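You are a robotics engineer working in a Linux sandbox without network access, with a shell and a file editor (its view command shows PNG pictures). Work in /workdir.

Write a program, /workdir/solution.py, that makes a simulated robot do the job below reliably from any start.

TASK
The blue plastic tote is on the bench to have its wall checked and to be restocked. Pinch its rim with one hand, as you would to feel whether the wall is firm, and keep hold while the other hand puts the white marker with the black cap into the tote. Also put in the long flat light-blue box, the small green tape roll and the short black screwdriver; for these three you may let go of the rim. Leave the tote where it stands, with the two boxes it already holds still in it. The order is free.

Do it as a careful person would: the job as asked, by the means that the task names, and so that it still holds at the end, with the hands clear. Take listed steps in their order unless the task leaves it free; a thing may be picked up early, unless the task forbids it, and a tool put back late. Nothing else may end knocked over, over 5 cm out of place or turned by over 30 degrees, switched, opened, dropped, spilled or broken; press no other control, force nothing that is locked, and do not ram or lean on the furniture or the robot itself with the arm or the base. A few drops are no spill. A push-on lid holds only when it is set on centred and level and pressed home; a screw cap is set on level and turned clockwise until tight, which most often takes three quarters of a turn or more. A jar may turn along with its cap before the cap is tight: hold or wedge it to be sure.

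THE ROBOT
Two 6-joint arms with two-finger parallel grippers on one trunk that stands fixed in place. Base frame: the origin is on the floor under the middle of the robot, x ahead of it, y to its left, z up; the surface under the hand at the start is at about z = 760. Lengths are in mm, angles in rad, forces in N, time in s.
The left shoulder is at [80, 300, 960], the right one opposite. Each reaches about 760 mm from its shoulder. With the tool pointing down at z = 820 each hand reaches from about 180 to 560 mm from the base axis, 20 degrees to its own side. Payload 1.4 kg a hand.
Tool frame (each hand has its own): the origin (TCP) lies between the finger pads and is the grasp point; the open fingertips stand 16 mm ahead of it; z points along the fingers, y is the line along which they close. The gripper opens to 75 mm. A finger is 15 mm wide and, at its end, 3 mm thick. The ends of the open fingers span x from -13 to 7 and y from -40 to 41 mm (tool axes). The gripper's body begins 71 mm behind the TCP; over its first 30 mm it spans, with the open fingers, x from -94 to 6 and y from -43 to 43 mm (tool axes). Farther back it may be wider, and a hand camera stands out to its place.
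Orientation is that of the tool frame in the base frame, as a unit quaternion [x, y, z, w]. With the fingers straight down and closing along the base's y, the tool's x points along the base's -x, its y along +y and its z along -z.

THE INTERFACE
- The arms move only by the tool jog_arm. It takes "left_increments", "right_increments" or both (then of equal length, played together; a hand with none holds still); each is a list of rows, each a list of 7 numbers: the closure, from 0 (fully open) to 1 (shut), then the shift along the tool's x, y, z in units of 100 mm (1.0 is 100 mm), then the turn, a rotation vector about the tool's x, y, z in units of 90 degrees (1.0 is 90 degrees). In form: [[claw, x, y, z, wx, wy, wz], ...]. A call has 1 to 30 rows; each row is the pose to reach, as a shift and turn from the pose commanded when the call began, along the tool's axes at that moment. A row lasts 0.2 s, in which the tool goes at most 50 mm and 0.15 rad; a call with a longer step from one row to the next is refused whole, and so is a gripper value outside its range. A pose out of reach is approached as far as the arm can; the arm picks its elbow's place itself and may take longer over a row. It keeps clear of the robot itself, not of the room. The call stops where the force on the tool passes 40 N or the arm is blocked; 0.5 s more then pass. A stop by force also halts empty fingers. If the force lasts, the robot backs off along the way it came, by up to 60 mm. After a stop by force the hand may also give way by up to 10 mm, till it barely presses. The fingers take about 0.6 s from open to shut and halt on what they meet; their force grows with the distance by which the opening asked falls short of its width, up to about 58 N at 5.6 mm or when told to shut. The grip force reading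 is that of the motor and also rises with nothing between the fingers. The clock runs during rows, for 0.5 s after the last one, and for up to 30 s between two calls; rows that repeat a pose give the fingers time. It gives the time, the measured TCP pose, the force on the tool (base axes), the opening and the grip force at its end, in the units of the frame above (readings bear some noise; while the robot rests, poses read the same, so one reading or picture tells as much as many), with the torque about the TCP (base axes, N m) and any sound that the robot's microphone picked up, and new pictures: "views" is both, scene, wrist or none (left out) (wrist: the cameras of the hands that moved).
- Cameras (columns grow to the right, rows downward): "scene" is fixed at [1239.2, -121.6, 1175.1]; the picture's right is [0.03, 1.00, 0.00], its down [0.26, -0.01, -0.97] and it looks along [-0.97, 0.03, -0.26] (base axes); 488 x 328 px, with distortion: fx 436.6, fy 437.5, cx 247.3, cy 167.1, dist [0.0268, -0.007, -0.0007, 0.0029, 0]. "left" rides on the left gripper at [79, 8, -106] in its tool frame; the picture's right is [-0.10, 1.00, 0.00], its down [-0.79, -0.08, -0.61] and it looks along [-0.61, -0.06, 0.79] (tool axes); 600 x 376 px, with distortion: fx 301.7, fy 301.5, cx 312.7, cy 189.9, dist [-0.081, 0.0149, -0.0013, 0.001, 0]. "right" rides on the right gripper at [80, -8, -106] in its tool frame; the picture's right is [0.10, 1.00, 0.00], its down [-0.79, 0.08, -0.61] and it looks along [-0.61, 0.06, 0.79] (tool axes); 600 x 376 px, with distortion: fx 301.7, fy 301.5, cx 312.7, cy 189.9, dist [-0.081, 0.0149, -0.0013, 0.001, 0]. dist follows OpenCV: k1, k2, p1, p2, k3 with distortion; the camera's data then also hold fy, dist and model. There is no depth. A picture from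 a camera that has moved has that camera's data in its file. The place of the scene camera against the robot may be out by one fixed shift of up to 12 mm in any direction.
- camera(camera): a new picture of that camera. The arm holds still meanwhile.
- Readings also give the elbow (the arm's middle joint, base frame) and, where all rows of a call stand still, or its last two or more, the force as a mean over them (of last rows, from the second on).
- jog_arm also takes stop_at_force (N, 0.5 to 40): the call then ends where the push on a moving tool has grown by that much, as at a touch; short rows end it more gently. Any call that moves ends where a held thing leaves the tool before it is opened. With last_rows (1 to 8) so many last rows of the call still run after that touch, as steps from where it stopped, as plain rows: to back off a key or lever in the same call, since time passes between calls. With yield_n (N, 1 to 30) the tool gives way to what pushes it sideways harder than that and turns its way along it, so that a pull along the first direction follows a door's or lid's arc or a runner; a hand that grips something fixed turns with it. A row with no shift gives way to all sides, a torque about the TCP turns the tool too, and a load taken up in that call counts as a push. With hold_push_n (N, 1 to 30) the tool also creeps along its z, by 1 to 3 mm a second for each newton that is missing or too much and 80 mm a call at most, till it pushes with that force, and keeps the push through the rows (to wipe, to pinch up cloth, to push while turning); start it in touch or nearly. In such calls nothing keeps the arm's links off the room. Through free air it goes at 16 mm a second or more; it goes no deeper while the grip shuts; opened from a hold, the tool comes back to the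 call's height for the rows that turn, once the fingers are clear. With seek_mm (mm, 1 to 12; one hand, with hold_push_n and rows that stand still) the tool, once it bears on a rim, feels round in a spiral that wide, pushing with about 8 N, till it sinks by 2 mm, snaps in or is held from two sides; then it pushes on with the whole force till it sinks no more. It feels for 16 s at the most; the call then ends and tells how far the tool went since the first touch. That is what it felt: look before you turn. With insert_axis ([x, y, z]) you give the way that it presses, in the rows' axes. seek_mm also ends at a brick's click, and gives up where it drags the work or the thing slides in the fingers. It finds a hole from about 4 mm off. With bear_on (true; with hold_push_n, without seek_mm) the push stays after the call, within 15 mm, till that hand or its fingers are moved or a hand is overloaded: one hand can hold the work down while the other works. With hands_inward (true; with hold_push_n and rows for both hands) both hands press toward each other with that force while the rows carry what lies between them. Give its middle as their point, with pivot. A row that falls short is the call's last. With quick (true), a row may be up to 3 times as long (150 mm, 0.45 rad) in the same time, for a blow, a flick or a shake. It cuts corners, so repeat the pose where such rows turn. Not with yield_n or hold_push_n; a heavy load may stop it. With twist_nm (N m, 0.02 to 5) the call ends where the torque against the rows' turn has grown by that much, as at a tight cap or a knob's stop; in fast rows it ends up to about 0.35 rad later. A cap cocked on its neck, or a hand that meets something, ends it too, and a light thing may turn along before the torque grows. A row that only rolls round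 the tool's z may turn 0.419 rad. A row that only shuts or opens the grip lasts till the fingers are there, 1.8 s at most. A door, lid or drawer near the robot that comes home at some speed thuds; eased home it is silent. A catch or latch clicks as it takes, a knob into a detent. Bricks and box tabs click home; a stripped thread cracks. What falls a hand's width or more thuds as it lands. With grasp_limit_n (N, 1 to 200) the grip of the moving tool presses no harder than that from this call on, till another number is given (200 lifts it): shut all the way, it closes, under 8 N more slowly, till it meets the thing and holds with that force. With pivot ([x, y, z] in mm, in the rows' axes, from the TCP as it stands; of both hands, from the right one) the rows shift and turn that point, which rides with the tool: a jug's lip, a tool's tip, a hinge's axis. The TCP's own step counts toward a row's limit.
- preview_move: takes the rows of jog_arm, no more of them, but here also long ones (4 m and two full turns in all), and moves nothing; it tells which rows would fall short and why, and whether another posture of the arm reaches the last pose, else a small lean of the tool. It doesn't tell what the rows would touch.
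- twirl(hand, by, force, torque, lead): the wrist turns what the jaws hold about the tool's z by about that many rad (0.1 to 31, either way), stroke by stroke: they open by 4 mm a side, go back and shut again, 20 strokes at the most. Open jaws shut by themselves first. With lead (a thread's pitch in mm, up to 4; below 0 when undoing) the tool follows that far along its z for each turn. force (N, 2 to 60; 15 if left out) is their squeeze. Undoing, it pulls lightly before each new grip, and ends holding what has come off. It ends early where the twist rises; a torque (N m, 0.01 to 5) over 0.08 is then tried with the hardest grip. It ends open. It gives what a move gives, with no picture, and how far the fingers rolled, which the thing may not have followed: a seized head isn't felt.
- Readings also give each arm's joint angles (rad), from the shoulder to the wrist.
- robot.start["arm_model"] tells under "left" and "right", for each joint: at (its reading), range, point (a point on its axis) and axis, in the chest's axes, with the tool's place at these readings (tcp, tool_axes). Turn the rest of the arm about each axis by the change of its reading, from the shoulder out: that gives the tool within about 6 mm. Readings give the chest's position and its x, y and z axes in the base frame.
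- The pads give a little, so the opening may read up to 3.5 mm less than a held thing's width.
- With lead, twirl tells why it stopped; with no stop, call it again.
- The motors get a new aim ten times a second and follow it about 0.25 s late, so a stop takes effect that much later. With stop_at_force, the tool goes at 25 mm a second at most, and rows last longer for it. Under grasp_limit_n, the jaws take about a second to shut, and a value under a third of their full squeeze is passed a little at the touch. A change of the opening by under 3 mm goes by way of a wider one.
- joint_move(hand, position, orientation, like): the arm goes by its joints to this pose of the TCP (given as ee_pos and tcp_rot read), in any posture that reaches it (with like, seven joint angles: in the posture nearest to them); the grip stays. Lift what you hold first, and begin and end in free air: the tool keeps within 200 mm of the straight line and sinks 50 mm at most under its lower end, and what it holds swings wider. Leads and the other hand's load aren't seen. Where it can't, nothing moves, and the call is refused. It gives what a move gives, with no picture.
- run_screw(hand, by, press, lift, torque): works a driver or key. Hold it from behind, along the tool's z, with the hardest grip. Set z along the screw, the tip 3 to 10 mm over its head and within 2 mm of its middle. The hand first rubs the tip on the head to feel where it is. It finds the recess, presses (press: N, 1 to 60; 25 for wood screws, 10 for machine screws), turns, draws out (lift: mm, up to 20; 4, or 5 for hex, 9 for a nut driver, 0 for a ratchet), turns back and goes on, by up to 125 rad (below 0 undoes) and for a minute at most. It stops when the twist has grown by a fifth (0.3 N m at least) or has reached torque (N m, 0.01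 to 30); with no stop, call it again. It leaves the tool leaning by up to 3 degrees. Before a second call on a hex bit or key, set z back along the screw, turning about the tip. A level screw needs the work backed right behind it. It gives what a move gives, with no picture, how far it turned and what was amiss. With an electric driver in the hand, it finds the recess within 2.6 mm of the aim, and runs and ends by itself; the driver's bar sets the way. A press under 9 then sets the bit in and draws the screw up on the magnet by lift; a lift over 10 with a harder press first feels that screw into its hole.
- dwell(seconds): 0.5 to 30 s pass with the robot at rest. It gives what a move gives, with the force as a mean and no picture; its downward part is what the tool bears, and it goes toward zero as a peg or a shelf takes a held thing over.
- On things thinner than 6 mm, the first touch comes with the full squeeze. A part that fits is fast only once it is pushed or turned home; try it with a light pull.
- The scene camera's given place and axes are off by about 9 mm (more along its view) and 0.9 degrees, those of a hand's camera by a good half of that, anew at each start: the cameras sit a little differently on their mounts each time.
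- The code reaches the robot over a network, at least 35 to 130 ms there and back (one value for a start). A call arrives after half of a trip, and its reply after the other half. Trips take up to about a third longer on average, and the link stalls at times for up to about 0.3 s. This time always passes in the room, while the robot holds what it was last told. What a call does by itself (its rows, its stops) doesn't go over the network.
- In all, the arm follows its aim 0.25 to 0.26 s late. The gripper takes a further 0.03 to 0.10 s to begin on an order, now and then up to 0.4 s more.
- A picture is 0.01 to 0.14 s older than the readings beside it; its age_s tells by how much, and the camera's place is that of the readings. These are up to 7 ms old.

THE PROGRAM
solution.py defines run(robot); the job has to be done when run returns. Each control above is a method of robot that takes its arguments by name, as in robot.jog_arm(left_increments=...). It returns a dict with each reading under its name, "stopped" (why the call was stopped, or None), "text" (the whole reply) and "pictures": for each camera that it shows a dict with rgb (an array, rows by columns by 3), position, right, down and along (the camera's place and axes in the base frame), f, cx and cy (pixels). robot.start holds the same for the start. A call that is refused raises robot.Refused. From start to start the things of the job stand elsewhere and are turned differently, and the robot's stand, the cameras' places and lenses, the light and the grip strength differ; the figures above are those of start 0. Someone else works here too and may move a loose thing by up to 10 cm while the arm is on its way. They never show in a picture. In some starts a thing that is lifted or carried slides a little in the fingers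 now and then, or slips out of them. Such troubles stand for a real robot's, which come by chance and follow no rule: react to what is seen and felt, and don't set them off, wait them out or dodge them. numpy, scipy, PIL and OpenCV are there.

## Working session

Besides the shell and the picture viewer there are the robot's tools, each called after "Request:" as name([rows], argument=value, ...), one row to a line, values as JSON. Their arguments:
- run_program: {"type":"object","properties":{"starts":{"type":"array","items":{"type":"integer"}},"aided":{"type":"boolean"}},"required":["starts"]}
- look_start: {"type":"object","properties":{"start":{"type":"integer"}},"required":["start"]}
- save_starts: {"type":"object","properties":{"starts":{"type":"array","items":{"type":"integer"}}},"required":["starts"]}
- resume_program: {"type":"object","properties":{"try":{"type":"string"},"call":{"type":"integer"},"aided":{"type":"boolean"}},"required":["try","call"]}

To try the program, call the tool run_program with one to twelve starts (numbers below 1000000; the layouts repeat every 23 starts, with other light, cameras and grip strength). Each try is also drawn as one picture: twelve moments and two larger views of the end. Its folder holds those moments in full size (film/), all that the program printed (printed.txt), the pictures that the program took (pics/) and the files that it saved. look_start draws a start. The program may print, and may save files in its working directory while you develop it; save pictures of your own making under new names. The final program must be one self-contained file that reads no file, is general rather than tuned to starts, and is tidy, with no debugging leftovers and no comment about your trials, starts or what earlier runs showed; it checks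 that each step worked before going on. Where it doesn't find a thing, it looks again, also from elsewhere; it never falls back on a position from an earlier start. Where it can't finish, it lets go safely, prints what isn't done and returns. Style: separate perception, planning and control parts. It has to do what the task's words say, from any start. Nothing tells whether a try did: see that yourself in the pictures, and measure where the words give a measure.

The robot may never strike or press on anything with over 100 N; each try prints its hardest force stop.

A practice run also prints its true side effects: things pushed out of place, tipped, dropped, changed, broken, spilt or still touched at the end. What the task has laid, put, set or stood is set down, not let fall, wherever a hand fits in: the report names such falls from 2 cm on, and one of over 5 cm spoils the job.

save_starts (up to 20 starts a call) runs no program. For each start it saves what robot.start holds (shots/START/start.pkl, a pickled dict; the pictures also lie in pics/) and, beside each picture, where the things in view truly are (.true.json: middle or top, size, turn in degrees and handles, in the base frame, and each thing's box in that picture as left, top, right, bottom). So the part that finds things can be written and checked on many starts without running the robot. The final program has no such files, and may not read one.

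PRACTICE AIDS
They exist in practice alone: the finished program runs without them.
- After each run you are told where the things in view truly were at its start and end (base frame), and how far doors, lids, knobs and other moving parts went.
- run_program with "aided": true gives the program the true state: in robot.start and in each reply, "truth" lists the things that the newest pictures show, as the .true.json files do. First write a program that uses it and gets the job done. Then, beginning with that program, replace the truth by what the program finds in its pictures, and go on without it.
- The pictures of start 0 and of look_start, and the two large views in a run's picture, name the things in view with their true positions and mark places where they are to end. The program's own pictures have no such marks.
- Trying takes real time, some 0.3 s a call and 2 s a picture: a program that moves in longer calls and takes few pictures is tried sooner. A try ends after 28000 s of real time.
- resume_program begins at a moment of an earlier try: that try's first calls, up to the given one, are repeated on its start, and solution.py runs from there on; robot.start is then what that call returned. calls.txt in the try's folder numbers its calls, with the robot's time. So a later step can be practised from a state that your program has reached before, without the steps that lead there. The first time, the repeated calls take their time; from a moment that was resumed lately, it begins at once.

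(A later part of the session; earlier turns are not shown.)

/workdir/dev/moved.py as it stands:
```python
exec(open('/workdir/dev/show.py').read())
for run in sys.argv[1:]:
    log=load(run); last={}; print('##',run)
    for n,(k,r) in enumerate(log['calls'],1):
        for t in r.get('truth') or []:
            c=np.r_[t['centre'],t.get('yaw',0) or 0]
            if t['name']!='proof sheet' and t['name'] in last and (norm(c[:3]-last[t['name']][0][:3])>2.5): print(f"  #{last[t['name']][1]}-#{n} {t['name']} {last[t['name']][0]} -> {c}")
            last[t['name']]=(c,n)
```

```bash
cd /workdir; python dev/moved.py 23; cat runs/023_start222/trace.txt | grep  "^==\|^!!\|DISC\| n[5-9] .* F ->\| n1[0-9] .* F ->\|light-bl" | cut -c1-200 | head -120
```

```text
## 23
  #65-#65 ink cartridge [677. 210. 835. -90.] -> [935. 150. 805. -86.]
  #65-#66 ink cartridge [935. 150. 805. -86.] -> [677. 210. 835. -90.]
  #66-#66 ink cartridge [677. 210. 835. -90.] -> [935. 150. 805. -86.]
  #66-#67 ink cartridge [935. 150. 805. -86.] -> [677. 210. 835. -90.]
  #67-#67 ink cartridge [677. 210. 835. -90.] -> [935. 150. 805. -86.]
  #67-#68 ink cartridge [935. 150. 805. -86.] -> [677. 210. 835. -90.]
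  #68-#68 ink cartridge [677. 210. 835. -90.] -> [935. 150. 805. -86.]
  #68-#69 ink cartridge [935. 150. 805. -86.] -> [677. 210. 835. -90.]
  #69-#69 ink cartridge [677. 210. 835. -90.] -> [935. 150. 805. -86.]
  #69-#70 ink cartridge [935. 150. 805. -86.] -> [677. 210. 835. -90.]
  #70-#70 ink cartridge [677. 210. 835. -90.] -> [935. 150. 805. -86.]
  #70-#71 ink cartridge [935. 150. 805. -86.] -> [677. 210. 835. -90.]
  #71-#71 ink cartridge [677. 210. 835. -90.] -> [935. 150. 805. -86.]
  #71-#72 nozzle strip box [518. 228. 783. 104.] -> [487. 221. 770. 104.]
  #71-#72 ink cartridge [935. 150. 805. -86.] -> [677. 210. 835. -90.]
  #117-#118 nozzle strip box [487. 221. 770. 104.] -> [485. 221. 877. 104.]
  #118-#119 nozzle strip box [485. 221. 877. 104.] -> [485. 221. 895. 104.]
  #120-#121 nozzle strip box [485. 221. 895. 104.] -> [ 378. -124.  888.  147.]
  #122-#123 nozzle strip box [ 378. -124.  888.  147.] -> [ 383. -127.  874.  148.]
  #123-#124 nozzle strip box [ 383. -127.  874.  148.] -> [ 386. -127.  870.  148.]
  #124-#125 nozzle strip box [ 386. -127.  870.  148.] -> [ 384. -124.  847.  148.]
  #125-#126 nozzle strip box [ 384. -124.  847.  148.] -> [ 384. -124.  838.  148.]
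== survey 
   DISCOVER blue tote | q0.84 s0.99 w1.00 v0.91 l0.72 at [416. -76. 758.] 58 err [-2. 13.] 1 | q0.29 s0.87 w0.72 v0.42 l0.55 at [356. -95. 776.] 150 err [-62.  -6.] -87
   DISCOVER tape roll | q0.91 s0.95 w0.93 v1.00 l0.99 at [454. 392. 760.] 0 err [6. 0.] 12
   DISCOVER light-blue box | q0.32 s0.81 w0.73 v0.79 l0.22 at [532. 228. 763.] 104 err [14.  0.] 0 | q0.16 s0.56 w0.43 v0.77 l0.22 at [508. 319. 762.] -75 err [-10.  91.] 1
   DISCOVER marker | q0.39 s0.75 w0.72 v0.67 l0.52 at [600.  -4. 758.] -107 err [164.  95.] -74 | q0.34 s0.60 w0.50 v1.00 l0.65 at [583. 121. 760.] -91 err [147. 220.] -58
   DISCOVER screwdriver | q0.71 s0.93 w0.92 v1.00 l0.63 at [ 445. -524.  761.] -149 err [ -5. -12.] -3 | q0.25 s0.62 w0.43 v0.70 l0.48 at [570. -18. 757.] 80 err [120. 494.] 46
   DISCOVER marker | q0.30 s0.60 w0.40 v0.82 l0.62 at [585. 131. 757.] -87 err [149. 230.] -54 | q0.27 s0.53 w0.39 v1.00 l0.65 at [ 444. -102.  821.] 143 err [ 8. -3.] -4
   DISCOVER marker | q0.41 s0.67 w0.68 v0.75 l0.64 at [587. 138. 759.] -94 err [151. 237.] -61 | q0.25 s0.73 w0.67 v0.42 l0.65 at [ 650. -462.  756.] 12 err [ 214. -363.] 45
   DISCOVER marker | q0.75 s0.92 w0.83 v1.00 l0.80 at [ 440. -104.  827.] 149 err [ 4. -5.] 2 | q0.27 s0.56 w0.55 v0.68 l0.58 at [602. 180. 759.] -102 err [166. 279.] -69
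   DISCOVER light-blue box | q0.29 s0.78 w0.66 v0.81 l0.21 at [538. 226. 764.] 103 err [20. -2.] -1 | q0.25 s0.82 w0.69 v0.96 l0.13 at [417. -28. 829.] 146 err [-101. -256.] 42
   DISCOVER light-blue box on its edge | q0.51 s0.93 w0.77 v1.00 l0.39 at [532. 227. 759.] 103 err [14. -1.] -1 | q0.20 s0.68 w0.40 v0.85 l0.21 at [518. 287. 754.] 104 err [-0. 59.] 0
      SEE light-bl at [527. 228. 760.] 103 err [9. 0.] -1 s0.94 w0.83 v1.00 l0.39 obs39
      SEE light-bl at [528. 227. 760.] 104 err [10. -1.] -0 s0.88 w0.75 v0.89 l0.21 obs40
      SEE light-bl at [525. 226. 760.] 104 err [ 7. -2.] -0 s0.98 w0.92 v0.90 l0.23 obs41
      SEE light-bl at [526. 226. 760.] 104 err [ 8. -2.] -0 s0.95 w0.90 v0.79 l0.25 obs42
      SEE light-bl at [527. 227. 760.] 104 err [ 9. -1.] -0 s0.96 w0.92 v0.33 l0.15 obs43
== push light-blue box on its edge left cost -0.8 tip [ -0. -29.  38.] stroke [-75.7 -18.8   0. ] tilt 15 slack 33 goal [552.3 233.7 813.8]
      SEE light-bl at [526. 227. 760.] 104 err [ 8. -1.] -0 s0.98 w0.89 v1.00 l0.31 obs44
      SEE light-bl at [527. 228. 760.] 104 err [ 9. -0.] -0 s0.98 w0.96 v0.82 l0.39 obs45
      SEE light-bl at [527. 228. 760.] 104 err [ 9. -0.] -0 s0.91 w0.86 v0.97 l0.36 obs46
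  #72 t354.3 l n10 d[ 76.1   0.8 -26.2] F -> [464.7, 219.8, 808.3] gap 0.4 ff 0.0 F [5.9, -1.2, -1.3] 
== put_back 
   DISCOVER light-blue box | q0.46 s0.96 w0.90 v1.00 l0.25 at [499. 217. 756.] -77 err [12. -4.] -1 | q0.29 s0.82 w0.57 v0.92 l0.21 at [433.  -0. 832.] 147 err [ -54. -221.] 43
   DISCOVER light-blue box on its edge | q0.25 s0.68 w0.33 v1.00 l0.39 at [493. 217. 751.] 104 err [ 6. -4.] 0 | q0.21 s0.75 w0.52 v0.68 l0.21 at [610. 185. 765.] 86 err [123. -36.] -18
   DISCOVER light-blue box | q0.39 s0.98 w0.90 v0.75 l0.20 at [501. 216. 756.] -76 err [14. -5.] 0 | q0.24 s0.69 w0.62 v0.79 l0.20 at [517. 120. 759.] 103 err [  30. -101.] -1
   DISCOVER light-blue box on its edge | q0.22 s0.76 w0.29 v0.75 l0.33 at [502. 204. 754.] 104 err [ 15. -17.] 0 | q0.10 s0.54 w0.23 v0.77 l0.17 at [512. 118. 763.] 91 err [  25. -103.] -13
   DISCOVER light-blue box | q0.74 s0.96 w0.97 v0.89 l0.61 at [499. 223. 759.] 105 err [12.  2.] 1 | q0.23 s0.80 w0.25 v0.61 l0.56 at [517. 158. 757.] 104 err [ 30. -63.] 0
   DISCOVER light-blue box on its edge | q0.47 s0.79 w0.40 v0.88 l0.88 at [496. 213. 753.] 103 err [ 9. -8.] -1 | q0.30 s0.50 w0.50 v0.73 l0.89 at [477. 294. 755.] 101 err [-10.  73.] -3
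      SEE light-bl at [499. 219. 760.] 103 err [12. -2.] -1 s0.99 w1.00 v0.97 l0.23 obs47
      SEE light-bl at [500. 219. 760.] 103 err [13. -2.] -1 s0.96 w0.90 v1.00 l0.24 obs48
      SEE light-bl at [498. 219. 760.] 103 err [11. -2.] -1 s0.99 w0.92 v1.00 l0.20 obs49
      SEE light-bl at [498. 220. 760.] 103 err [11. -1.] -1 s0.75 w0.46 v0.78 l0.20 obs50
      n/a light-bl at [498. 220. 760.] 103 err [11. -1.] -1 s0.99 w1.00 v0.26 l0.41 obs51
      SEE light-bl at [498. 220. 760.] 103 err [11. -1.] -1 s0.99 w1.00 v0.73 l0.21 obs52
      SEE light-bl at [498. 219. 760.] 103 err [11. -2.] -1 s0.91 w0.81 v0.58 l0.20 obs53
      SEE light-bl at [499. 219. 760.] 103 err [12. -2.] -1 s0.99 w1.00 v0.60 l0.23 obs54
      SEE light-bl at [498. 219. 760.] 103 err [11. -2.] -1 s0.99 w1.00 v0.73 l0.20 obs55
      n/a light-bl at [498. 219. 760.] 103 err [11. -2.] -1 s0.99 w1.00 v0.25 l0.48 obs56
      SEE light-bl at [498. 219. 760.] 103 err [11. -2.] -1 s0.83 w0.75 v0.36 l0.30 obs59
      n/a light-bl at [498. 219. 760.] 103 err [11. -2.] -1 s0.97 w1.00 v0.26 l0.40 obs60
      SEE light-bl at [498. 219. 760.] 104 err [11. -2.] -0 s0.96 w0.96 v0.91 l0.61 obs61
== plan 
== pick_up light-blue box left cost 2.5 spot [-48.   0.] 90 tilt 30 slack 42 goal [ 389.8 -130.9  845.4]
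      SEE light-bl at [500. 219. 760.] 104 err [13. -2.] -0 s0.99 w1.00 v0.65 l0.20 obs62
      SEE light-bl at [500. 218. 760.] 104 err [13. -3.] -0 s0.99 w1.00 v0.50 l0.25 obs63
      SEE light-bl at [500. 216. 760.] 104 err [13. -5.] -0 s0.99 w0.99 v0.50 l0.26 obs64
    in hand light-blue box [-3.   0.  -1.5] [-0.  -0.3  0.7]
== set_down light-blue box left cost 2.5 spot [-48.   0.] 90 tilt 30 slack 43 goal [ 389.7 -129.9  845.4]
    in hand light-blue box [ 4.8  0.  -0.7] [ 0.1 -0.1  0. ]
== release 
      SEE light-bl at [ 392. -131.  826.] 147 err [ 9. -7.] -2 s0.96 w0.94 v0.60 l0.24 obs66
== withdraw 
== put_back 
```

```bash
cd /workdir; ls; wc -l src/*; cat build.sh; ls dev | head -80
```

```text
build.sh
dev
pics
runs
shots
solution.py
src
src_v1
src_v2
src_v3
src_v4
start0
  235 src/a_base.py
  165 src/b_things.py
  247 src/c_see.py
  250 src/d_world.py
  338 src/e_plan.py
  485 src/f_act.py
   85 src/z_dev.py
 1805 total
#!/bin/bash
# build.sh final | dev [hook files]
cd /workdir
cat src/[a-y]_*.py > solution.py
if [ "$1" = dev ]; then shift; cat src/z_dev.py "$@" >> solution.py; fi
python -c "import solution" && wc -l solution.py
body.py
cal1.pkl
cal1.py
camerr.py
cand.pkl
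cand.py
cand2.py
carry.py
common.py
cover.py
cover2.py
dig.sh
disc.py
discall.py
e1.py
e2.py
e3.py
e4.py
e5.py
e6.py
e7.py
ed.py
final_v1.py
fric.py
g219.py
h_box.py
h_marker.py
h_stroke.py
joints.pkl
jt.py
lag.py
lag2.py
lib0.py
lm.png
lm.py
m.png
m_left_0.png
m_right_0.png
m_scene_0.png
m_scene_12.png
margins.py
mem.py
mont.py
mount.py
moved.py
nos.py
obst.py
ov.py
pitch.npy
pitch.py
pitch2.py
prof.py
q.py
replay.py
s_all.txt
s_far.txt
sdfit.py
shape.py
show.py
solution_dev_backup.py
stress.py
stub_rise.py
stub_swing.py
t1.py
t11.py
t2.py
t3.py
tab.py
tih2.py
tih3.py
tinhand.py
tmask.py
tn.py
tn2.py
torq.py
tpart.py
tplan.py
tplan_81.txt
tplan_88.txt
tri.py
```

```bash
cd /workdir; cat src/f_act.py
```

```text
# ======================================================================================
# Control
# ======================================================================================


class Setback(Exception):
    """A step didn't work out; it can be tried again."""
    weight = 1      # the attempts that it uses up


class Impasse(Setback):
    """There is no plan for a step, and only a fresh look might give one."""
    weight = 3


class Hands:
    """Moves the arms. The poses that go in and out are true ones, as far as the world knows."""

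    STEP = 30.0         # mm a row
    ROWS = 20           # in a call
    TOUCH_FORCE = 18
    FRICTION = 6        # the most that the joints' friction shows as upward force

    def __init__(self, robot, world):
        self.robot, self.world = robot, world
        self.readings = dict(robot.start)
        self.closure = {side: 0.0 for side in SIDES}

    def read(self, side):
        rotvec = Rotation.from_quat(self.readings[f"{side}_tcp_rot"]).as_rotvec()
        return shift(self.readings[f"{side}_ee_pos"]) @ spin(rotvec)

    def tool(self, side):
        return self.world.true_tool(side, self.read(side))

    def gap(self, side):
        return self.readings[f"{side}_finger_gap"]

    def upward_force(self, side):
        return self.readings[f"{side}_contact_force"][2]

    def grips(self, side, width):
        """Whether the fingers press on something of about this width."""
        return width - 8 < self.gap(side) < width + 5 and self.readings[f"{side}_finger_force"] > 5

    def spheres(self, side):
        return Posture(side, self.tool(side)).spheres(self.gap(side))

    def miss(self, side, goal):
        """From the goal to the tool, in the base frame."""
        return place_of(self.tool(side)) - place_of(goal)

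    def move(self, side, *goals, gap=None, step=STEP, **options):
        """Go through the poses in turn; tells whether the tool got to the last."""
        if gap is not None:
            self.closure[side] = 1 - gap / FULL_GAP
        poses = [self.read(side)]
        for goal in within_reach(side, self.world.read_tool(side, np.array(goals))):
            poses.extend(route(side, poses[-1], goal, step))
        poses = in_short_steps(poses)
        for first in range(0, len(poses) - 1, self.ROWS):
            rows = untwist(inverse(poses[first]) @ poses[first + 1:first + 1 + self.ROWS])
            if self._jog(side, rows, **options)["stopped"]:
                return False
        return apart(self.read(side), poses[-1])[0] < 35

    def rise(self, side, height):
        """Go straight up until the tool is truly this high."""
        for _ in range(3):
            if self.tool(side)[2, 3] < height - 7:
                self.move(side, at_height(self.tool(side), height + 7))

    def descend(self, side, goal, heights):
        """Come down to these heights over the goal.

        The soft joints trail by some mm. Each stage makes up for the lag of the one before,
        and as the tool never turns back, the lag stays much the same.
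        """
        for height in heights:
            stage = raised(goal, np.clip(self.miss(side, goal)[2], 0, height))
            self.move(side, stage, **({"stop_at_force": self.TOUCH_FORCE} if height < 10 else {}))

    def land(self, side, goal, heights):
        """Descend, and push on while the joints merely stick; tells whether nothing was in the way."""
        self.descend(side, goal, heights)
        for _ in range(3):
            height = self.miss(side, goal)[2]
            if height < heights[-1] + 3 or self.upward_force(side) > self.FRICTION:
                break
            self.move(side, raised(goal, max(height - 8, heights[-1])), stop_at_force=self.TOUCH_FORCE)
        return self.miss(side, goal)[2] < heights[-1] + 7

    def settle(self, side, goal):
        """Close the last few mm to the goal, for as long as that gets the tool nearer."""
        before = np.inf
        while 1.5 < norm(self.miss(side, goal)) < before - 1:
            before = norm(self.miss(side, goal))
            self.land(side, goal, [0])

    def sweep(self, side, goal):
        """Go sideways to the goal, after coming down; tells whether nothing was in the way.

        As the joints turn back they let the tool sink, most of all when it is drawn inward.
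        """
        start = self.tool(side)
        way = unit(place_of(goal) - place_of(start))
        sag = 3 + 5 * max(0, -dot(way, Posture(side, start).outward))
        return self.move(side, raised(shift(10 * way) @ start, sag), raised(goal, sag), step=10,
                         stop_at_force=self.TOUCH_FORCE)

    def open_to(self, side, gap):
        self.closure[side] = 1 - min(gap, FULL_GAP) / FULL_GAP
        self._jog(side, np.zeros((2, 6)))

    def close(self, side, force):
        self.closure[side] = 1.0
        self._jog(side, np.zeros((4, 6)), grasp_limit_n=force)

    def shot(self, side):
        picture = self._jog(side, np.zeros((1, 6)), views="wrist")["pictures"][side]
        return Shot(side, picture, self.read(side), self.gap(side), self.spheres(OTHER[side]))

    def _jog(self, side, twists, views="none", **options):
        rows = np.c_[np.full(len(twists), self.closure[side]), twists / np.repeat([100, 90 * DEG], 3)]
        reply = self.robot.jog_arm(**{f"{side}_increments": rows.tolist()}, views=views, **options)
        self.readings.update(reply)
        self.world.follow(side, self.read(side))
        return reply


class Job:
    ATTEMPTS = 8
    GRIP_FORCE = 25
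    PINCH_FORCE = 15
    SURE, PLAUSIBLE = 0.5, 0.3      # qualities of a guess
    # Places to look from: x, y (toward the hand's own side), z, heading (likewise), lean.
    SURVEY = [(360, 380, 1000, 0, 30), (240, 400, 1010, 18, 16), (280, 200, 1020, -35, 22),
              (240, 290, 1000, 0, 15)]
    SWEEP = [(260, 400, 980, 15, 5), (430, 440, 970, 10, 25), (440, 240, 970, -10, 25),
             (260, 180, 980, -20, 5)]
    REST = (280, 340, 1000, 0, 12)

    def __init__(self, robot):
        self.world = World()
        self.eyes = Eyes(self.world)
        self.planner = Planner(self.world)
        self.hands = Hands(robot, self.world)
        self.last_side = None       # the side that last reached for something
        self.pinching = None        # the side that holds the rim
        self.load = None
        self.missed_at = {}
        self.lifted = set()
        self.stowed = set()         # set down in the tote, and not taken up since
        self.unseen = set()         # set down in the tote, but not made out there

    # ---- the whole job

    def do(self):
        self.survey()
        for thing in 2 * GOODS:     # what the first round leaves may be free to take in the second
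            self.persist(thing)
            self.let_go_of_rim()

    def persist(self, thing):
        attempts = self.ATTEMPTS
        while self.find(TOTE) and (found := self.find(thing)) and not self.done(thing) and attempts > 0:
            try:
                self.make_room(thing, found)
                self.stow(thing)
                attempts -= 1
            except Setback as setback:
                print(f"{thing.name}: {setback}")
                attempts -= setback.weight
                self.put_back()

    def done(self, thing):
        return thing in self.stowed and self.world.in_tote(thing)

    def stow(self, thing):
        if thing is MARKER and not self.pinching:
            self.pinch_rim()
        transfer = self.plan(thing)
        self.pick_up(transfer)
        self.set_down(transfer)

    def plan(self, thing):
        rest = [other for other in self.world.others(thing) if not self.world.in_tote(other)]
        for side in self.free_sides(thing):
            transfer = self.planner.transfers([thing] + rest, side, self.hands.spheres(OTHER[side]))
            if transfer:
                return transfer
        raise self.impasse(thing, "there is no way to take it up and bring it into the tote")

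    def free_sides(self, thing):
        """The hands that could reach for a thing, the nearer first, each with the other out of its way."""
        for side in self.planner.sides_for(thing):
            if side != self.pinching:
                self.rest(OTHER[side])
                yield side

    def impasse(self, thing, why):
        """With no plan for a thing, both hands are freed and it is looked for anew."""
        self.let_go_of_rim()
        self.world.forget(thing)
        return Impasse(why)

    def withdraw(self):
        """Leave both hands empty and clear."""
        self.put_back()
        self.let_go_of_rim()
        for side in SIDES:
            self.rest(side)

    def report(self):
        for thing in GOODS:
            if not self.done(thing):
                seems = "seems to have fallen into" if self.world.in_tote(thing) else "wasn't put into"
                print(f"Not done: the {thing.name} {seems} the tote.")
            elif thing in self.unseen:
                print(f"The {thing.name} was set down in the tote, but can't be made out there.")
            else:
                print(f"The {thing.name} is in the tote.")

    # ---- looking

    def station(self, side, x, y, z, heading, lean):
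        return upright([x, y * SIDES[side], z], heading * SIDES[side] * DEG, lean * DEG)

    def travel(self, side, goal):
        """Take the empty hand there, above all that is on the bench; tells whether it arrived."""
        self.hands.rise(side, TRAVEL_Z)
        return self.hands.move(side, goal, gap=FULL_GAP)

    def rest(self, side):
        goal = self.station(side, *self.REST)
        if side != self.pinching and norm(self.hands.miss(side, goal)) > 40:
            self.travel(side, goal)

    def look_round(self, side, stations, into_tote=False):
        poses = [self.station(side, *station) for station in stations]
        if into_tote:
            poses.append(overlook(side, self.world.pose(TOTE)))
        shots = []
        for pose in poses:
            self.travel(side, pose)
            shots.append(self.hands.shot(side))
        self.rest(side)
        return shots

    def survey(self):
        shots = []
        for side in SIDES:
            own = self.look_round(side, self.SURVEY)
            self.eyes.calibrate(own)
            shots += reversed(own)
        for thing in (TOTE, TAPE, BOX, MARKER, SCREWDRIVER):
            guess = self.eyes.best_guess(shots, thing, [TABLE_Z])
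            if guess.quality > self.SURE:
                self.eyes.adopt(guess, shots)

    def find(self, thing):
        """Look round until the thing's place is known; gives the model of how it lies, or None."""
        handled = thing in self.lifted      # and so may be in the tote, or on its edge
        models = [thing, UPENDED[thing]] if handled and thing in UPENDED else [thing]
        if not any(map(self.world.knows, models)):
            self.look_for(models, handled)
        return next(filter(self.world.knows, models), None)

    def look_for(self, models, into_tote):
        sides = sorted(SIDES, key=lambda side: (side == self.pinching, side != self.last_side))
        levels = [TABLE_Z, STOCK_Z] if into_tote else [TABLE_Z]
        guesses, shots = [], []
        for side, stations in product(sides, (self.SURVEY, self.SWEEP)):
            if side == self.pinching:
                self.let_go_of_rim()
            self.rest(OTHER[side])
            new = self.look_round(side, stations, into_tote)
            shots += new
            guesses += [self.eyes.best_guess(new, model, levels) for model in models]
            best = max(guesses, key=lambda guess: guess.quality)
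            if best.quality > self.SURE:
                break
        if best.quality > self.PLAUSIBLE:
            self.eyes.adopt(best, shots)

    def confirm(self, side, thing, expected):
        """Look again; unless it is hidden, the thing must show about where the plan took it to be.

        If it was missed at this place before and then found here after all, a poorer sight will do.
        """
        hard_to_see = norm(place_of(expected) - self.missed_at.get(thing, np.inf)) < 20
        shot = self.hands.shot(side)
        seen = self.eyes.track(shot, thing, Eyes.LENIENT if hard_to_see else Eyes.FAIR)
        if not (seen or self.eyes.hidden(shot, thing)):
            self.missed_at[thing] = place_of(expected)
            self.world.forget(thing)
            raise Setback(f"the {thing.name} isn't seen where it was")
        distance, angle = apart(expected, self.world.pose(thing))
        if distance > 20 or (angle > 10 * DEG and not thing.round):
            raise Setback(f"the {thing.name} lies {distance:.0f} mm and {angle / DEG:.0f} degrees "
                          "from where it was thought to be")

    # ---- reaching

    def reach_for(self, side, thing, grip, width, opening, depth):
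        """Bring the open fingers down round a thing, or its rim, looking at it on the way."""
        hands, expected, self.last_side = self.hands, self.world.pose(thing), side

        def aim():
            self.confirm(side, thing, expected)
            return self.world.pose(thing) @ grip

        def require(success, what):
            if not success:
                self.planner.avoid(goal, opening)
                raise Setback(f"the fingers didn't get {what} the {thing.name}")

        goal = expected @ grip
        require(self.travel(side, viewpoint(goal)), "near")
        over = raised(aim(), depth + 25)
        require(hands.move(side, backed_off(over, CARRY_Z + 10), over, gap=opening), "over")
        goal = aim()
        hands.descend(side, goal, [depth + 12, depth + 3])
        for _ in range(2):
            if norm(hands.miss(side, goal)[:2]) > 2:
                hands.descend(side, goal, [depth + 1])
        hands.land(side, goal, [5])
        goal = aim()
        hands.settle(side, goal)
        if 5 < hands.miss(side, goal)[2] < depth - 4 and opening > width + 15:
            # A finger may stand on something beside the thing; nearer to it, there may be room.
            hands.open_to(side, width + 5)
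            hands.settle(side, goal)
        require(norm(hands.miss(side, goal)) < 7, "down round")

    # ---- the rim

    def pinch_rim(self):
        for side in reversed(self.planner.sides_for(MARKER)):
            grip = self.planner.pinch(side, MARKER)
            if grip is not None:
                break
        else:
            raise self.impasse(MARKER, "no place on the rim leaves room for the other hand")
        self.rest(OTHER[side])
        self.reach_for(side, TOTE, grip, RIM_WIDTH, PINCH_OPENING, 18)
        self.hands.close(side, self.PINCH_FORCE)
        self.pinching = side
        self.check_pinch()

    def check_pinch(self):
        if self.pinching and not self.hands.grips(self.pinching, RIM_WIDTH):
            self.put_back()
            self.planner.avoid(self.hands.tool(self.pinching), PINCH_OPENING)
            self.let_go_of_rim()
            raise Setback("the rim isn't between the fingers")

    def let_go_of_rim(self):
        side, self.pinching = self.pinching, None
        if side:
            self.hands.open_to(side, PINCH_OPENING)
            self.rest(side)

    # ---- the things

    def make_room(self, thing, found):
        """Where a thing is hard to grip as it lies, or stands on its edge, push it with shut fingers."""
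        upended = found is not thing
        if not upended and (self.world.in_tote(thing) or self.planner.transfer_cost(thing) < AWKWARD):
            return
        for side in self.free_sides(found):
            nudge = self.planner.nudge(found, side, self.hands.spheres(OTHER[side]),
                                       self.world.first_places[thing])
            if nudge:
                self.push(nudge)
                raise Setback("it had to be tipped over" if upended else "it had to be pushed clear")
        if upended:
            raise self.impasse(found, "there is no way to tip it over")

    def push(self, nudge):
        self.reach_for(nudge.side, nudge.thing, nudge.start, 0, NUDGE_OPENING, 18)
        end = self.world.pose(nudge.thing) @ nudge.end
        self.world.forget(nudge.thing)
        if not self.hands.sweep(nudge.side, end):
            self.planner.avoid(self.hands.tool(nudge.side), NUDGE_OPENING)

    def pick_up(self, transfer):
        hands, thing, side = self.hands, transfer.thing, transfer.side
        self.reach_for(side, thing, transfer.grip, thing.width, thing.opening, thing.height)
        hands.close(side, self.GRIP_FORCE)
        level = self.world.levels[thing]
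        self.world.forget(thing)
        if not hands.grips(side, thing.width):
            hands.open_to(side, thing.opening)
            self.planner.avoid(hands.tool(side), thing.opening)
            raise Setback("the fingers didn't close on it")
        self.load = Load(transfer, hands.tool(side) @ transfer.in_hand, level, transfer.in_hand)
        self.lifted.add(thing)
        self.stowed.discard(thing)
        if (clear := self.load.drawn_out(hands.tool(side), self.world.pose(TOTE))) is not None:
            hands.move(side, clear, step=12)
        self.lift()
        self.look_at_load()
        self.lift()

    def lift(self):
        """Raise the load clear of the rim, and by as much more as the arm yields when it goes up."""
        side = self.load.transfer.side
        self.hands.rise(side, self.load.carried(self.hands.tool(side))[2, 3] + 10)

    def check_load(self):
        transfer = self.load.transfer
        if not self.hands.grips(transfer.side, transfer.thing.width):
            self.load = None
            self.hands.open_to(transfer.side, transfer.thing.width + RELEASE_WIDENING)
            raise Setback("it has slipped out of the fingers")

    def look_at_load(self):
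        """See how the load sits in the hand, as it may slide; gives the picture."""
        load = self.load
        shot = self.hands.shot(load.transfer.side)
        self.check_load()
        load.in_hand = self.eyes.in_hand(shot, load.transfer.thing, load.in_hand)
        return shot

    def set_down(self, transfer):
        hands, load, thing, side = self.hands, self.load, transfer.thing, transfer.side

        def goal():
            return load.laid(self.world.pose(TOTE) @ transfer.spot, STOCK_Z)

        def require(success, what):
            self.check_load()
            self.check_pinch()
            if not success:
                self.planner.avoid(goal(), thing.width)
                raise Setback(what)

        require(hands.move(side, load.carried(goal())), "the hand didn't get over the tote")
        shot = self.look_at_load()
        require(self.eyes.track(shot, TOTE, load=load), "the tote isn't seen under it")
        hands.descend(side, goal(), [34, 26])
        self.check_load()
        if not hands.land(side, goal(), [8, 0]):
            self.look_at_load()
        require(hands.miss(side, goal())[2] < 7, "something is in the way in the tote")
        laid, view = hands.tool(side) @ load.in_hand, viewpoint(goal())
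        self.release()
        self.stowed.add(thing)
        self.check_stowed(side, thing, laid, view)

    def check_stowed(self, side, thing, laid, view):
        """The thing must show in the tote, or at least nowhere else."""
        self.world.put(thing, laid, STOCK_Z)
        self.travel(side, view)
        if not self.eyes.track(self.hands.shot(side), thing):
            self.world.forget(thing)
            if not self.find(thing):
                self.world.put(thing, laid, STOCK_Z)
                self.unseen.add(thing)

    def put_back(self):
        """Set what a hand still holds down where it was taken up."""
        if self.load:
            load, side = self.load, self.load.transfer.side
            goal = load.laid(load.origin, load.level)
            self.lift()
            self.hands.move(side, load.carried(goal))
            self.hands.land(side, goal, [26, 8, 0])
            self.release()

    def release(self):
        transfer, self.load = self.load.transfer, None
        self.hands.open_to(transfer.side, transfer.thing.width + RELEASE_WIDENING)
        self.hands.move(transfer.side, raised(self.hands.tool(transfer.side), 35), step=12)


def run(robot):
    job = Job(robot)
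    try:
        job.do()
    except Exception as error:      # such as a refused move; the hands must still let go safely
        print(f"Stopped early: {error!r}")
    job.withdraw()
    job.report()
```

```bash
cd /workdir; cat src/a_base.py src/b_things.py
```

```text
"""Restock the blue tote.

One hand pinches the tote's rim while the other lays the marker inside; then the long box,
the tape roll and the screwdriver are laid beside it, on the two boxes that the tote holds.

Parts: geometry, models, perception, planning, control. Lengths are in mm and angles in rad.
A pose is a 4 x 4 matrix; most helpers also take stacks of poses.
"""
from dataclasses import dataclass
from itertools import product
from typing import Callable, NamedTuple

import cv2
import numpy as np
from scipy.spatial.distance import cdist
from scipy.spatial.transform import Rotation


# ======================================================================================
# Geometry
# ======================================================================================

X, Y, Z = np.eye(3)
DEG = np.pi / 180
DOWN = np.diag([-1.0, 1.0, -1.0, 1.0])


def shift(offset):
    offset = np.asarray(offset, float)
    pose = np.tile(np.eye(4), offset.shape[:-1] + (1, 1))
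    pose[..., :3, 3] = offset
    return pose


def spin(rotvec):
    rotvec = np.array(rotvec, float)
    pose = shift(0 * rotvec)
    matrix = Rotation.from_rotvec(rotvec.reshape(-1, 3)).as_matrix()
    pose[..., :3, :3] = matrix.reshape(rotvec.shape[:-1] + (3, 3))
    return pose


def turn(axis, angle):
    return spin(np.multiply.outer(angle, axis))


def twist(six):
    """The pose with this shift and rotation vector."""
    return shift(six[..., :3]) @ spin(six[..., 3:])


def untwist(pose):
    rotvec = Rotation.from_matrix(pose[..., :3, :3].reshape(-1, 3, 3)).as_rotvec()
    return np.concatenate([place_of(pose), rotvec.reshape(pose.shape[:-2] + (3,))], -1)


def inverse(pose):
    return np.linalg.inv(pose)


def place_of(pose):
    return pose[..., :3, 3]


def apply(pose, points):
    return points @ np.swapaxes(pose[..., :3, :3], -1, -2) + pose[..., None, :3, 3]


def lying(x, y, z, yaw):
    """The pose of something level."""
    return shift(np.stack(np.broadcast_arrays(x, y, z), -1)) @ turn(Z, yaw)


def yaw_of(pose):
    return np.arctan2(pose[..., 1, 0], pose[..., 0, 0])


def raised(pose, height):
    return shift(np.multiply.outer(height, Z)) @ pose


def at_height(pose, z):
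    return raised(pose, z - pose[..., 2, 3])


def apart(a, b):
    """Distance and angle between two poses."""
    six = untwist(inverse(a) @ b)
    return norm(six[..., :3]), norm(six[..., 3:])


def norm(vector):
    return np.linalg.norm(vector, axis=-1)


def unit(vector):
    return vector / (norm(vector)[..., None] + 1e-12)


def dot(a, b):
    return np.sum(a * b, -1)


def ramp(value, low, high):
    return np.clip((value - low) / (high - low), 0, 1)


def grid(*axes):
    """Every combination of the given values, one a row."""
    return np.array(list(product(*axes)), float)


def circle(radius, heights, count=48):
    return np.array([(radius * np.cos(a), radius * np.sin(a), z)
                     for z in heights for a in np.arange(count) * 2 * np.pi / count])


def lathe(profile, axis_height, slope=0.0):
    """Points on a turned shape along x; the profile lists (x, radius)."""
    return np.array([(x, y, axis_height + slope * x + z)
                     for x, radius in profile for y, z, _ in circle(radius, [0], 24)])


def tagged(points, value):
    """The points with one more column: a radius, or an expected colour value."""
    return np.c_[points, np.full(len(points), float(value))]


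def moved(pose, spheres):
    centres = apply(pose, spheres[..., :3])
    return np.concatenate([centres, np.broadcast_to(spheres[..., 3:], centres[..., :1].shape)], -1)


# ======================================================================================
# Models: the robot
# ======================================================================================

SIDES = {"left": 1, "right": -1}
OTHER = {"left": "right", "right": "left"}
FULL_GAP = 75.0
CAMERA_MOUNTS = {
    "left": shift([79.4, 7.7, -105.5]) @ spin(np.array([-28.44, -31.37, 91.78]) * DEG),
    "right": shift([79.6, -7.9, -105.3]) @ spin(np.array([-30.57, -27.72, 81.09]) * DEG),
}
# Cross-sections of a finger from its tip back: z, x of its back edge, thickness.
FINGER_SECTIONS = [(16, -4, 2.5), (-11.5, -32, 7.9), (-42, -74, 20.8), (-49, -94, 24.5),
                   (-66, -94, 25)]
FINGER_FRONT = 7.0


def finger_piece(index, gap, sign):
    """Corners of the piece of one finger between two of its cross-sections."""
    return np.vstack([grid([back, FINGER_FRONT], [gap / 2, gap / 2 + thickness], [z])
                      for z, back, thickness in FINGER_SECTIONS[index:index + 2]]) * [1, sign, 1]


def fingertips(gap):
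    return np.vstack([finger_piece(0, gap, sign)[:4] for sign in (-1, 1)])


def finger_spheres(gap):
    rows = [(14, 2, (5, -2)), (2, 3, (4, -5, -14)), (-11, 4.5, (3, -12, -28)),
            (-26, 7.5, (0, -21, -42)), (-42, 11, (-3, -35, -66)), (-57, 13, (-5, -44, -83))]
    return np.vstack([tagged(grid(xs, [gap / 2 + r, -gap / 2 - r], [z]), r) for z, r, xs in rows])


PALM_SPHERES = np.vstack([tagged(grid([-8, -44, -80], [-36, 0, 36], [-73]), 17),
                          [(-44, 0, -110, 32), (-44, 0, -166, 34), (88, 0, -118, 27),
                           (40, 0, -115, 20)]])


class Posture:
    """Where the joints of an arm lie, elbow up, when its tool has the given pose(s)."""

    UPPER_ARM, FOREARM, WRIST_LINK = 264.0, 252.0, 74.0
    STRETCH = 502.0     # from shoulder to wrist; a straighter arm follows its commands badly
    BEND, SWIVEL = 81.0, 118.0      # degrees; well short of the wrist's limits
    WRIST_IN_TOOL = np.array([[-44.0, 0.0, -166.3]])
    BEAM = np.array([160.0, 910.0])         # front and top of the trunk's beam
    COLUMN = np.array([55.0, 1020.0])       # radius and top of the arm's foot

    def __init__(self, side, tool):
        self.tool = tool
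        self.base = np.array([60.0, 300.0 * SIDES[side], 960.0])
        self.wrist = apply(tool, self.WRIST_IN_TOOL)[..., 0, :]
        self.outward = unit((self.wrist - self.base) * [1, 1, 0])
        self.across = np.cross(Z, self.outward)
        self.along = tool[..., :3, 2]
        hanging = unit(self.along - dot(self.along, self.across)[..., None] * self.across)
        self.nose = np.cross(hanging, self.across)
        self.shoulder = self.base + 20 * self.outward
        self.knuckle = self.wrist - self.WRIST_LINK * hanging
        span = norm(self.knuckle - self.shoulder)
        cosine = (self.UPPER_ARM ** 2 + span ** 2 - self.FOREARM ** 2) / (2 * self.UPPER_ARM * span)
        rise = self._rise(self.knuckle - self.shoulder) + np.arccos(np.clip(cosine, -1, 1))
        self.elbow = self.shoulder + self.UPPER_ARM * (np.cos(rise)[..., None] * self.outward
                                                       + np.sin(rise)[..., None] * Z)
        bend = self._rise(self.knuckle - self.elbow) - self._rise(hanging) - 13.75 * DEG
        back = -tool[..., :3, 0]
        self.swivel = np.arctan2(dot(np.cross(back, self.nose), self.along), dot(back, self.nose))
        self.heading = np.arctan2(self.outward[..., 1], self.outward[..., 0]) + self.swivel
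        # What is left before a joint's limit or the robot's body, in mm or the like.
        self.reach_slack = np.min([self.STRETCH - span, 2 * (self.BEND - np.abs(bend) / DEG),
                                   self._room_from_body()], 0)
        self.slack = np.minimum(self.reach_slack, 2 * (self.SWIVEL - np.abs(self.swivel) / DEG))

    def _room_from_body(self):
        palm = apply(self.tool, PALM_SPHERES[:, :3])
        radial = np.stack([norm((palm - self.base)[..., :2]), palm[..., 2]], -1)
        room = np.minimum(norm(np.maximum(palm[..., ::2] - self.BEAM, 0)),
                          norm(np.maximum(radial - self.COLUMN, 0)))
        return (room - PALM_SPHERES[:, 3]).min(-1)

    def _rise(self, vector):
        return np.arctan2(vector[..., 2], dot(vector, self.outward))

    def nudged(self, angles):
        """The tool's pose after small turns of the six joints."""
        joints = [(Z, self.base), (self.across, self.shoulder), (self.across, self.elbow),
                  (self.across, self.knuckle), (self.nose, self.wrist), (self.along, self.wrist)]
        tcp = place_of(self.tool)
        turns = [angles[..., i, None] * axis for i, (axis, _) in enumerate(joints)]
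        step = sum(np.cross(w, tcp - point) for w, (_, point) in zip(turns, joints))
        return shift(tcp + step) @ spin(sum(turns)) @ shift(-tcp) @ self.tool

    def spheres(self, gap):
        """Spheres round the hand and the forearm."""
        links = [self.wrist + 60 * self.nose]
        links += [self.knuckle + (self.elbow - self.knuckle) * t for t in np.linspace(0, 1, 5)]
        links = np.stack(links, -2)
        links = np.concatenate([links, np.full(links[..., :1].shape, 40.0)], -1)
        hand = moved(self.tool, np.vstack([finger_spheres(gap), PALM_SPHERES]))
        return np.concatenate([hand, links], -2)


# ======================================================================================
# Models: the things
# Each has its origin on the surface that it lies on and its x along its length.
# ======================================================================================

TABLE_Z = 760.0
RIM_OUTER, RIM_INNER = np.array([104.0, 142.0]), np.array([92.0, 130.0])
RIM_HEIGHT, RIM_WIDTH = 88.0, 12.0
STOCK_HEIGHT = 66.0     # the tops of the two boxes in the tote; their joint runs along its y
STOCK_Z = TABLE_Z + STOCK_HEIGHT
SQUARE = (90 * DEG, -90 * DEG)
ALL_ROUND = tuple(np.arange(0, 360, 30) * DEG)


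# Colour cues, from colours in which the bench is (1, 1, 1).
def blueness(c):
    return ramp((c[..., 2] - np.maximum(c[..., 0], c[..., 1])) / (c[..., 2] + 0.05), 0.2, 0.5)


def greenness(c):
    return ramp((c[..., 1] - np.maximum(c[..., 0], c[..., 2])) / (c[..., 1] + 0.05), 0.05, 0.3)


def not_green(c):
    return -greenness(c)


def brightness(c):
    return 2 * c.mean(-1)


def darkness(c):
    return -np.log(c.max(-1) + 0.05)


def sky_blueness(c):
    return 2 * (c[..., 2] + np.minimum(c[..., 2], c[..., 1]) - c[..., 0])


class Part(NamedTuple):
    """A convex piece: the cue is higher inside its outline. Without a cue it only hides others."""
    points: np.ndarray
    cue: Callable = None
    hidden_by: tuple = ()
    roughness: float = 0.3      # how far the true outline may be from the model's
    contrast: float = 0.0       # the least by which the cue falls across the outline
    excuse: float = -np.inf     # the outline may be lost in shade, where the cue beyond is under this


@dataclass(frozen=True, eq=False)
class Thing:
    name: str
    parts: list
    cue: Callable
    probes: np.ndarray          # points on and round it, each with the cue expected there
    search_yaws: np.ndarray
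    spheres: np.ndarray = None
    width: float = 0.0          # between the fingers
    opening: float = FULL_GAP   # of the fingers before they close on it
    grip_height: float = 0.0
    grip_places: tuple = (0,)
    round: bool = False
    max_roll: float = 8 * DEG   # about its length, when it is set down
    spot_yaws: tuple = ALL_ROUND
    push_ways: tuple = ALL_ROUND

    @property
    def points(self):
        return np.vstack([part.points for part in self.parts])

    @property
    def length(self):
        return 2 * norm(self.points[:, :2]).max()

    @property
    def height(self):
        return self.points[:, 2].max()


def _frame(half_x, half_y, z, step):
    xs = np.linspace(-half_x, half_x, int(2 * half_x / step) + 2)
    ys = np.linspace(-half_y, half_y, int(2 * half_y / step) + 2)
    return np.vstack([grid(xs, [-half_y, half_y], [z]), grid([-half_x, half_x], ys[1:-1], [z])])


TOTE = Thing(
    "blue tote",
    parts=[Part(grid([-104, 104], [-142, 142], [84, 88]), blueness, (1,), contrast=0.4),
           Part(grid([-95, 95], [-133, 133], [0, 84]), blueness, (0,), 1.0, 0.4, excuse=0.6)],
    cue=blueness,
    probes=np.vstack([tagged(_frame(97, 135, 88, 45), 1), tagged(_frame(113, 151, 88, 70), 0.1),
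                      tagged(_frame(60, 75, 66, 70), 0)]),
    search_yaws=np.arange(0, 180, 4) * DEG)

MARKER = Thing(
    "marker",
    parts=[Part(lathe([(20, 9), (67.5, 8.5)], 9), darkness, (2,), 0.8),
           Part(lathe([(-67.5, 8), (-61, 8)], 9), darkness, (2,)),
           Part(lathe([(-61, 8.5), (20, 8.5)], 9), brightness, (0, 1))],
    cue=brightness,
    probes=np.vstack([tagged(grid([-65, 30, 37, 44, 51, 58], [0], [9]), 0.7),
                      tagged(grid([-50, -40, -12, -3, 6], [0], [9]), 2.7),
                      tagged(grid([-45, 0, 30, 55], [-20, 20], [9]), 1.8),
                      tagged(grid([-80, 80], [0], [9]), 1.8)]),
    search_yaws=np.arange(0, 360, 6) * DEG,
    spheres=tagged(grid(np.linspace(-59, 59, 7), [0], [9]), 9),
    width=17, opening=42, grip_height=9, grip_places=(0, -20, 10), max_roll=24 * DEG,
    spot_yaws=SQUARE)

BOX = Thing(
    "light-blue box",
    parts=[Part(grid([-102.5, 102.5], [-23, 23], [20]), sky_blueness),
           Part(grid([-102.5, 102.5], [-23, 23], [0, 20]), sky_blueness, (0,), excuse=2.5)],
    cue=sky_blueness,
    probes=np.vstack([tagged(grid([-92, -62, -32], [-14, 14], [20]), 2.8),
                      tagged(grid([0, 32, 62, 92], [-14, 14], [20]), 3.2),
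                      tagged(_frame(114, 34, 20, 36), 1.8)]),
    search_yaws=np.arange(0, 360, 6) * DEG,
    spheres=tagged(grid(np.linspace(-92, 92, 8), [-12, 12], [10]), 12),
    width=46, opening=66, grip_height=10, grip_places=(0, -25, 25), spot_yaws=SQUARE)

# A box that has slipped from the fingers may come to stand on its narrow side.
BOX_ON_EDGE = Thing(
    "light-blue box on its edge",
    parts=[Part(grid([-102.5, 102.5], [-10, 10], [0, 46]), sky_blueness)],
    cue=sky_blueness,
    probes=np.vstack([tagged(grid([-92, -62, -32, 0, 32, 62, 92], [0], [15, 35]), 2.8),
                      tagged(_frame(116, 44, 23, 36), 1.8)]),
    search_yaws=np.arange(0, 180, 6) * DEG,
    spheres=tagged(grid(np.linspace(-92, 92, 11), [0], [38]), 11),
    width=20, push_ways=SQUARE)

TAPE = Thing(
    "tape roll",
    parts=[Part(circle(31, [0, 19]), greenness), Part(circle(20, [19]), not_green)],
    cue=greenness,
    probes=np.vstack([tagged(circle(26, [19], 12), 1), tagged(circle(10, [19], 4), 0),
                      tagged(circle(43, [10], 12), 0)]),
    search_yaws=np.zeros(1),
    spheres=tagged(circle(21, [10], 10), 10.5),
    width=62, grip_height=10, round=True)

SCREWDRIVER = Thing(
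    "screwdriver",
    parts=[Part(lathe([(-47.5, 10), (-44, 16), (-36, 17.5), (-22, 17), (-7, 13.3)], 13.5, -0.07),
                darkness, (1,), 0.8),
           Part(lathe([(-3, 13.3), (1, 13.3), (3, 11.3)], 13.5, -0.07), darkness, (0,), 0.6),
           Part(lathe([(31, 2.7), (43, 2.7), (47.5, 1)], 13.5, -0.07), darkness, (0, 1), 0.4)],
    cue=darkness,
    probes=np.vstack([tagged(grid([-39, -28, -17, -6], [-8, 8], [15]), 1.0),
                      tagged(grid([35, 41], [0], [11]), 0.8),
                      tagged(grid([-38, -10], [-27, 27], [15]), 0.1),
                      tagged(grid([16, 36], [-12, 12], [11]), 0.1),
                      tagged(grid([-59, 56], [-6, 6], [13]), 0.1)]),
    search_yaws=np.arange(0, 360, 10) * DEG,
    spheres=np.vstack([tagged(grid([-32, -12], [0], [16]), 18),
                       tagged(grid([15, 30, 44], [0], [11]), 4)]),
    width=35, opening=60, grip_height=15.5, grip_places=(-27,), max_roll=24 * DEG)

GOODS = (MARKER, BOX, TAPE, SCREWDRIVER)
UPENDED = {BOX: BOX_ON_EDGE}
LOOSE = GOODS + tuple(UPENDED.values())
THINGS = (TOTE,) + LOOSE
```

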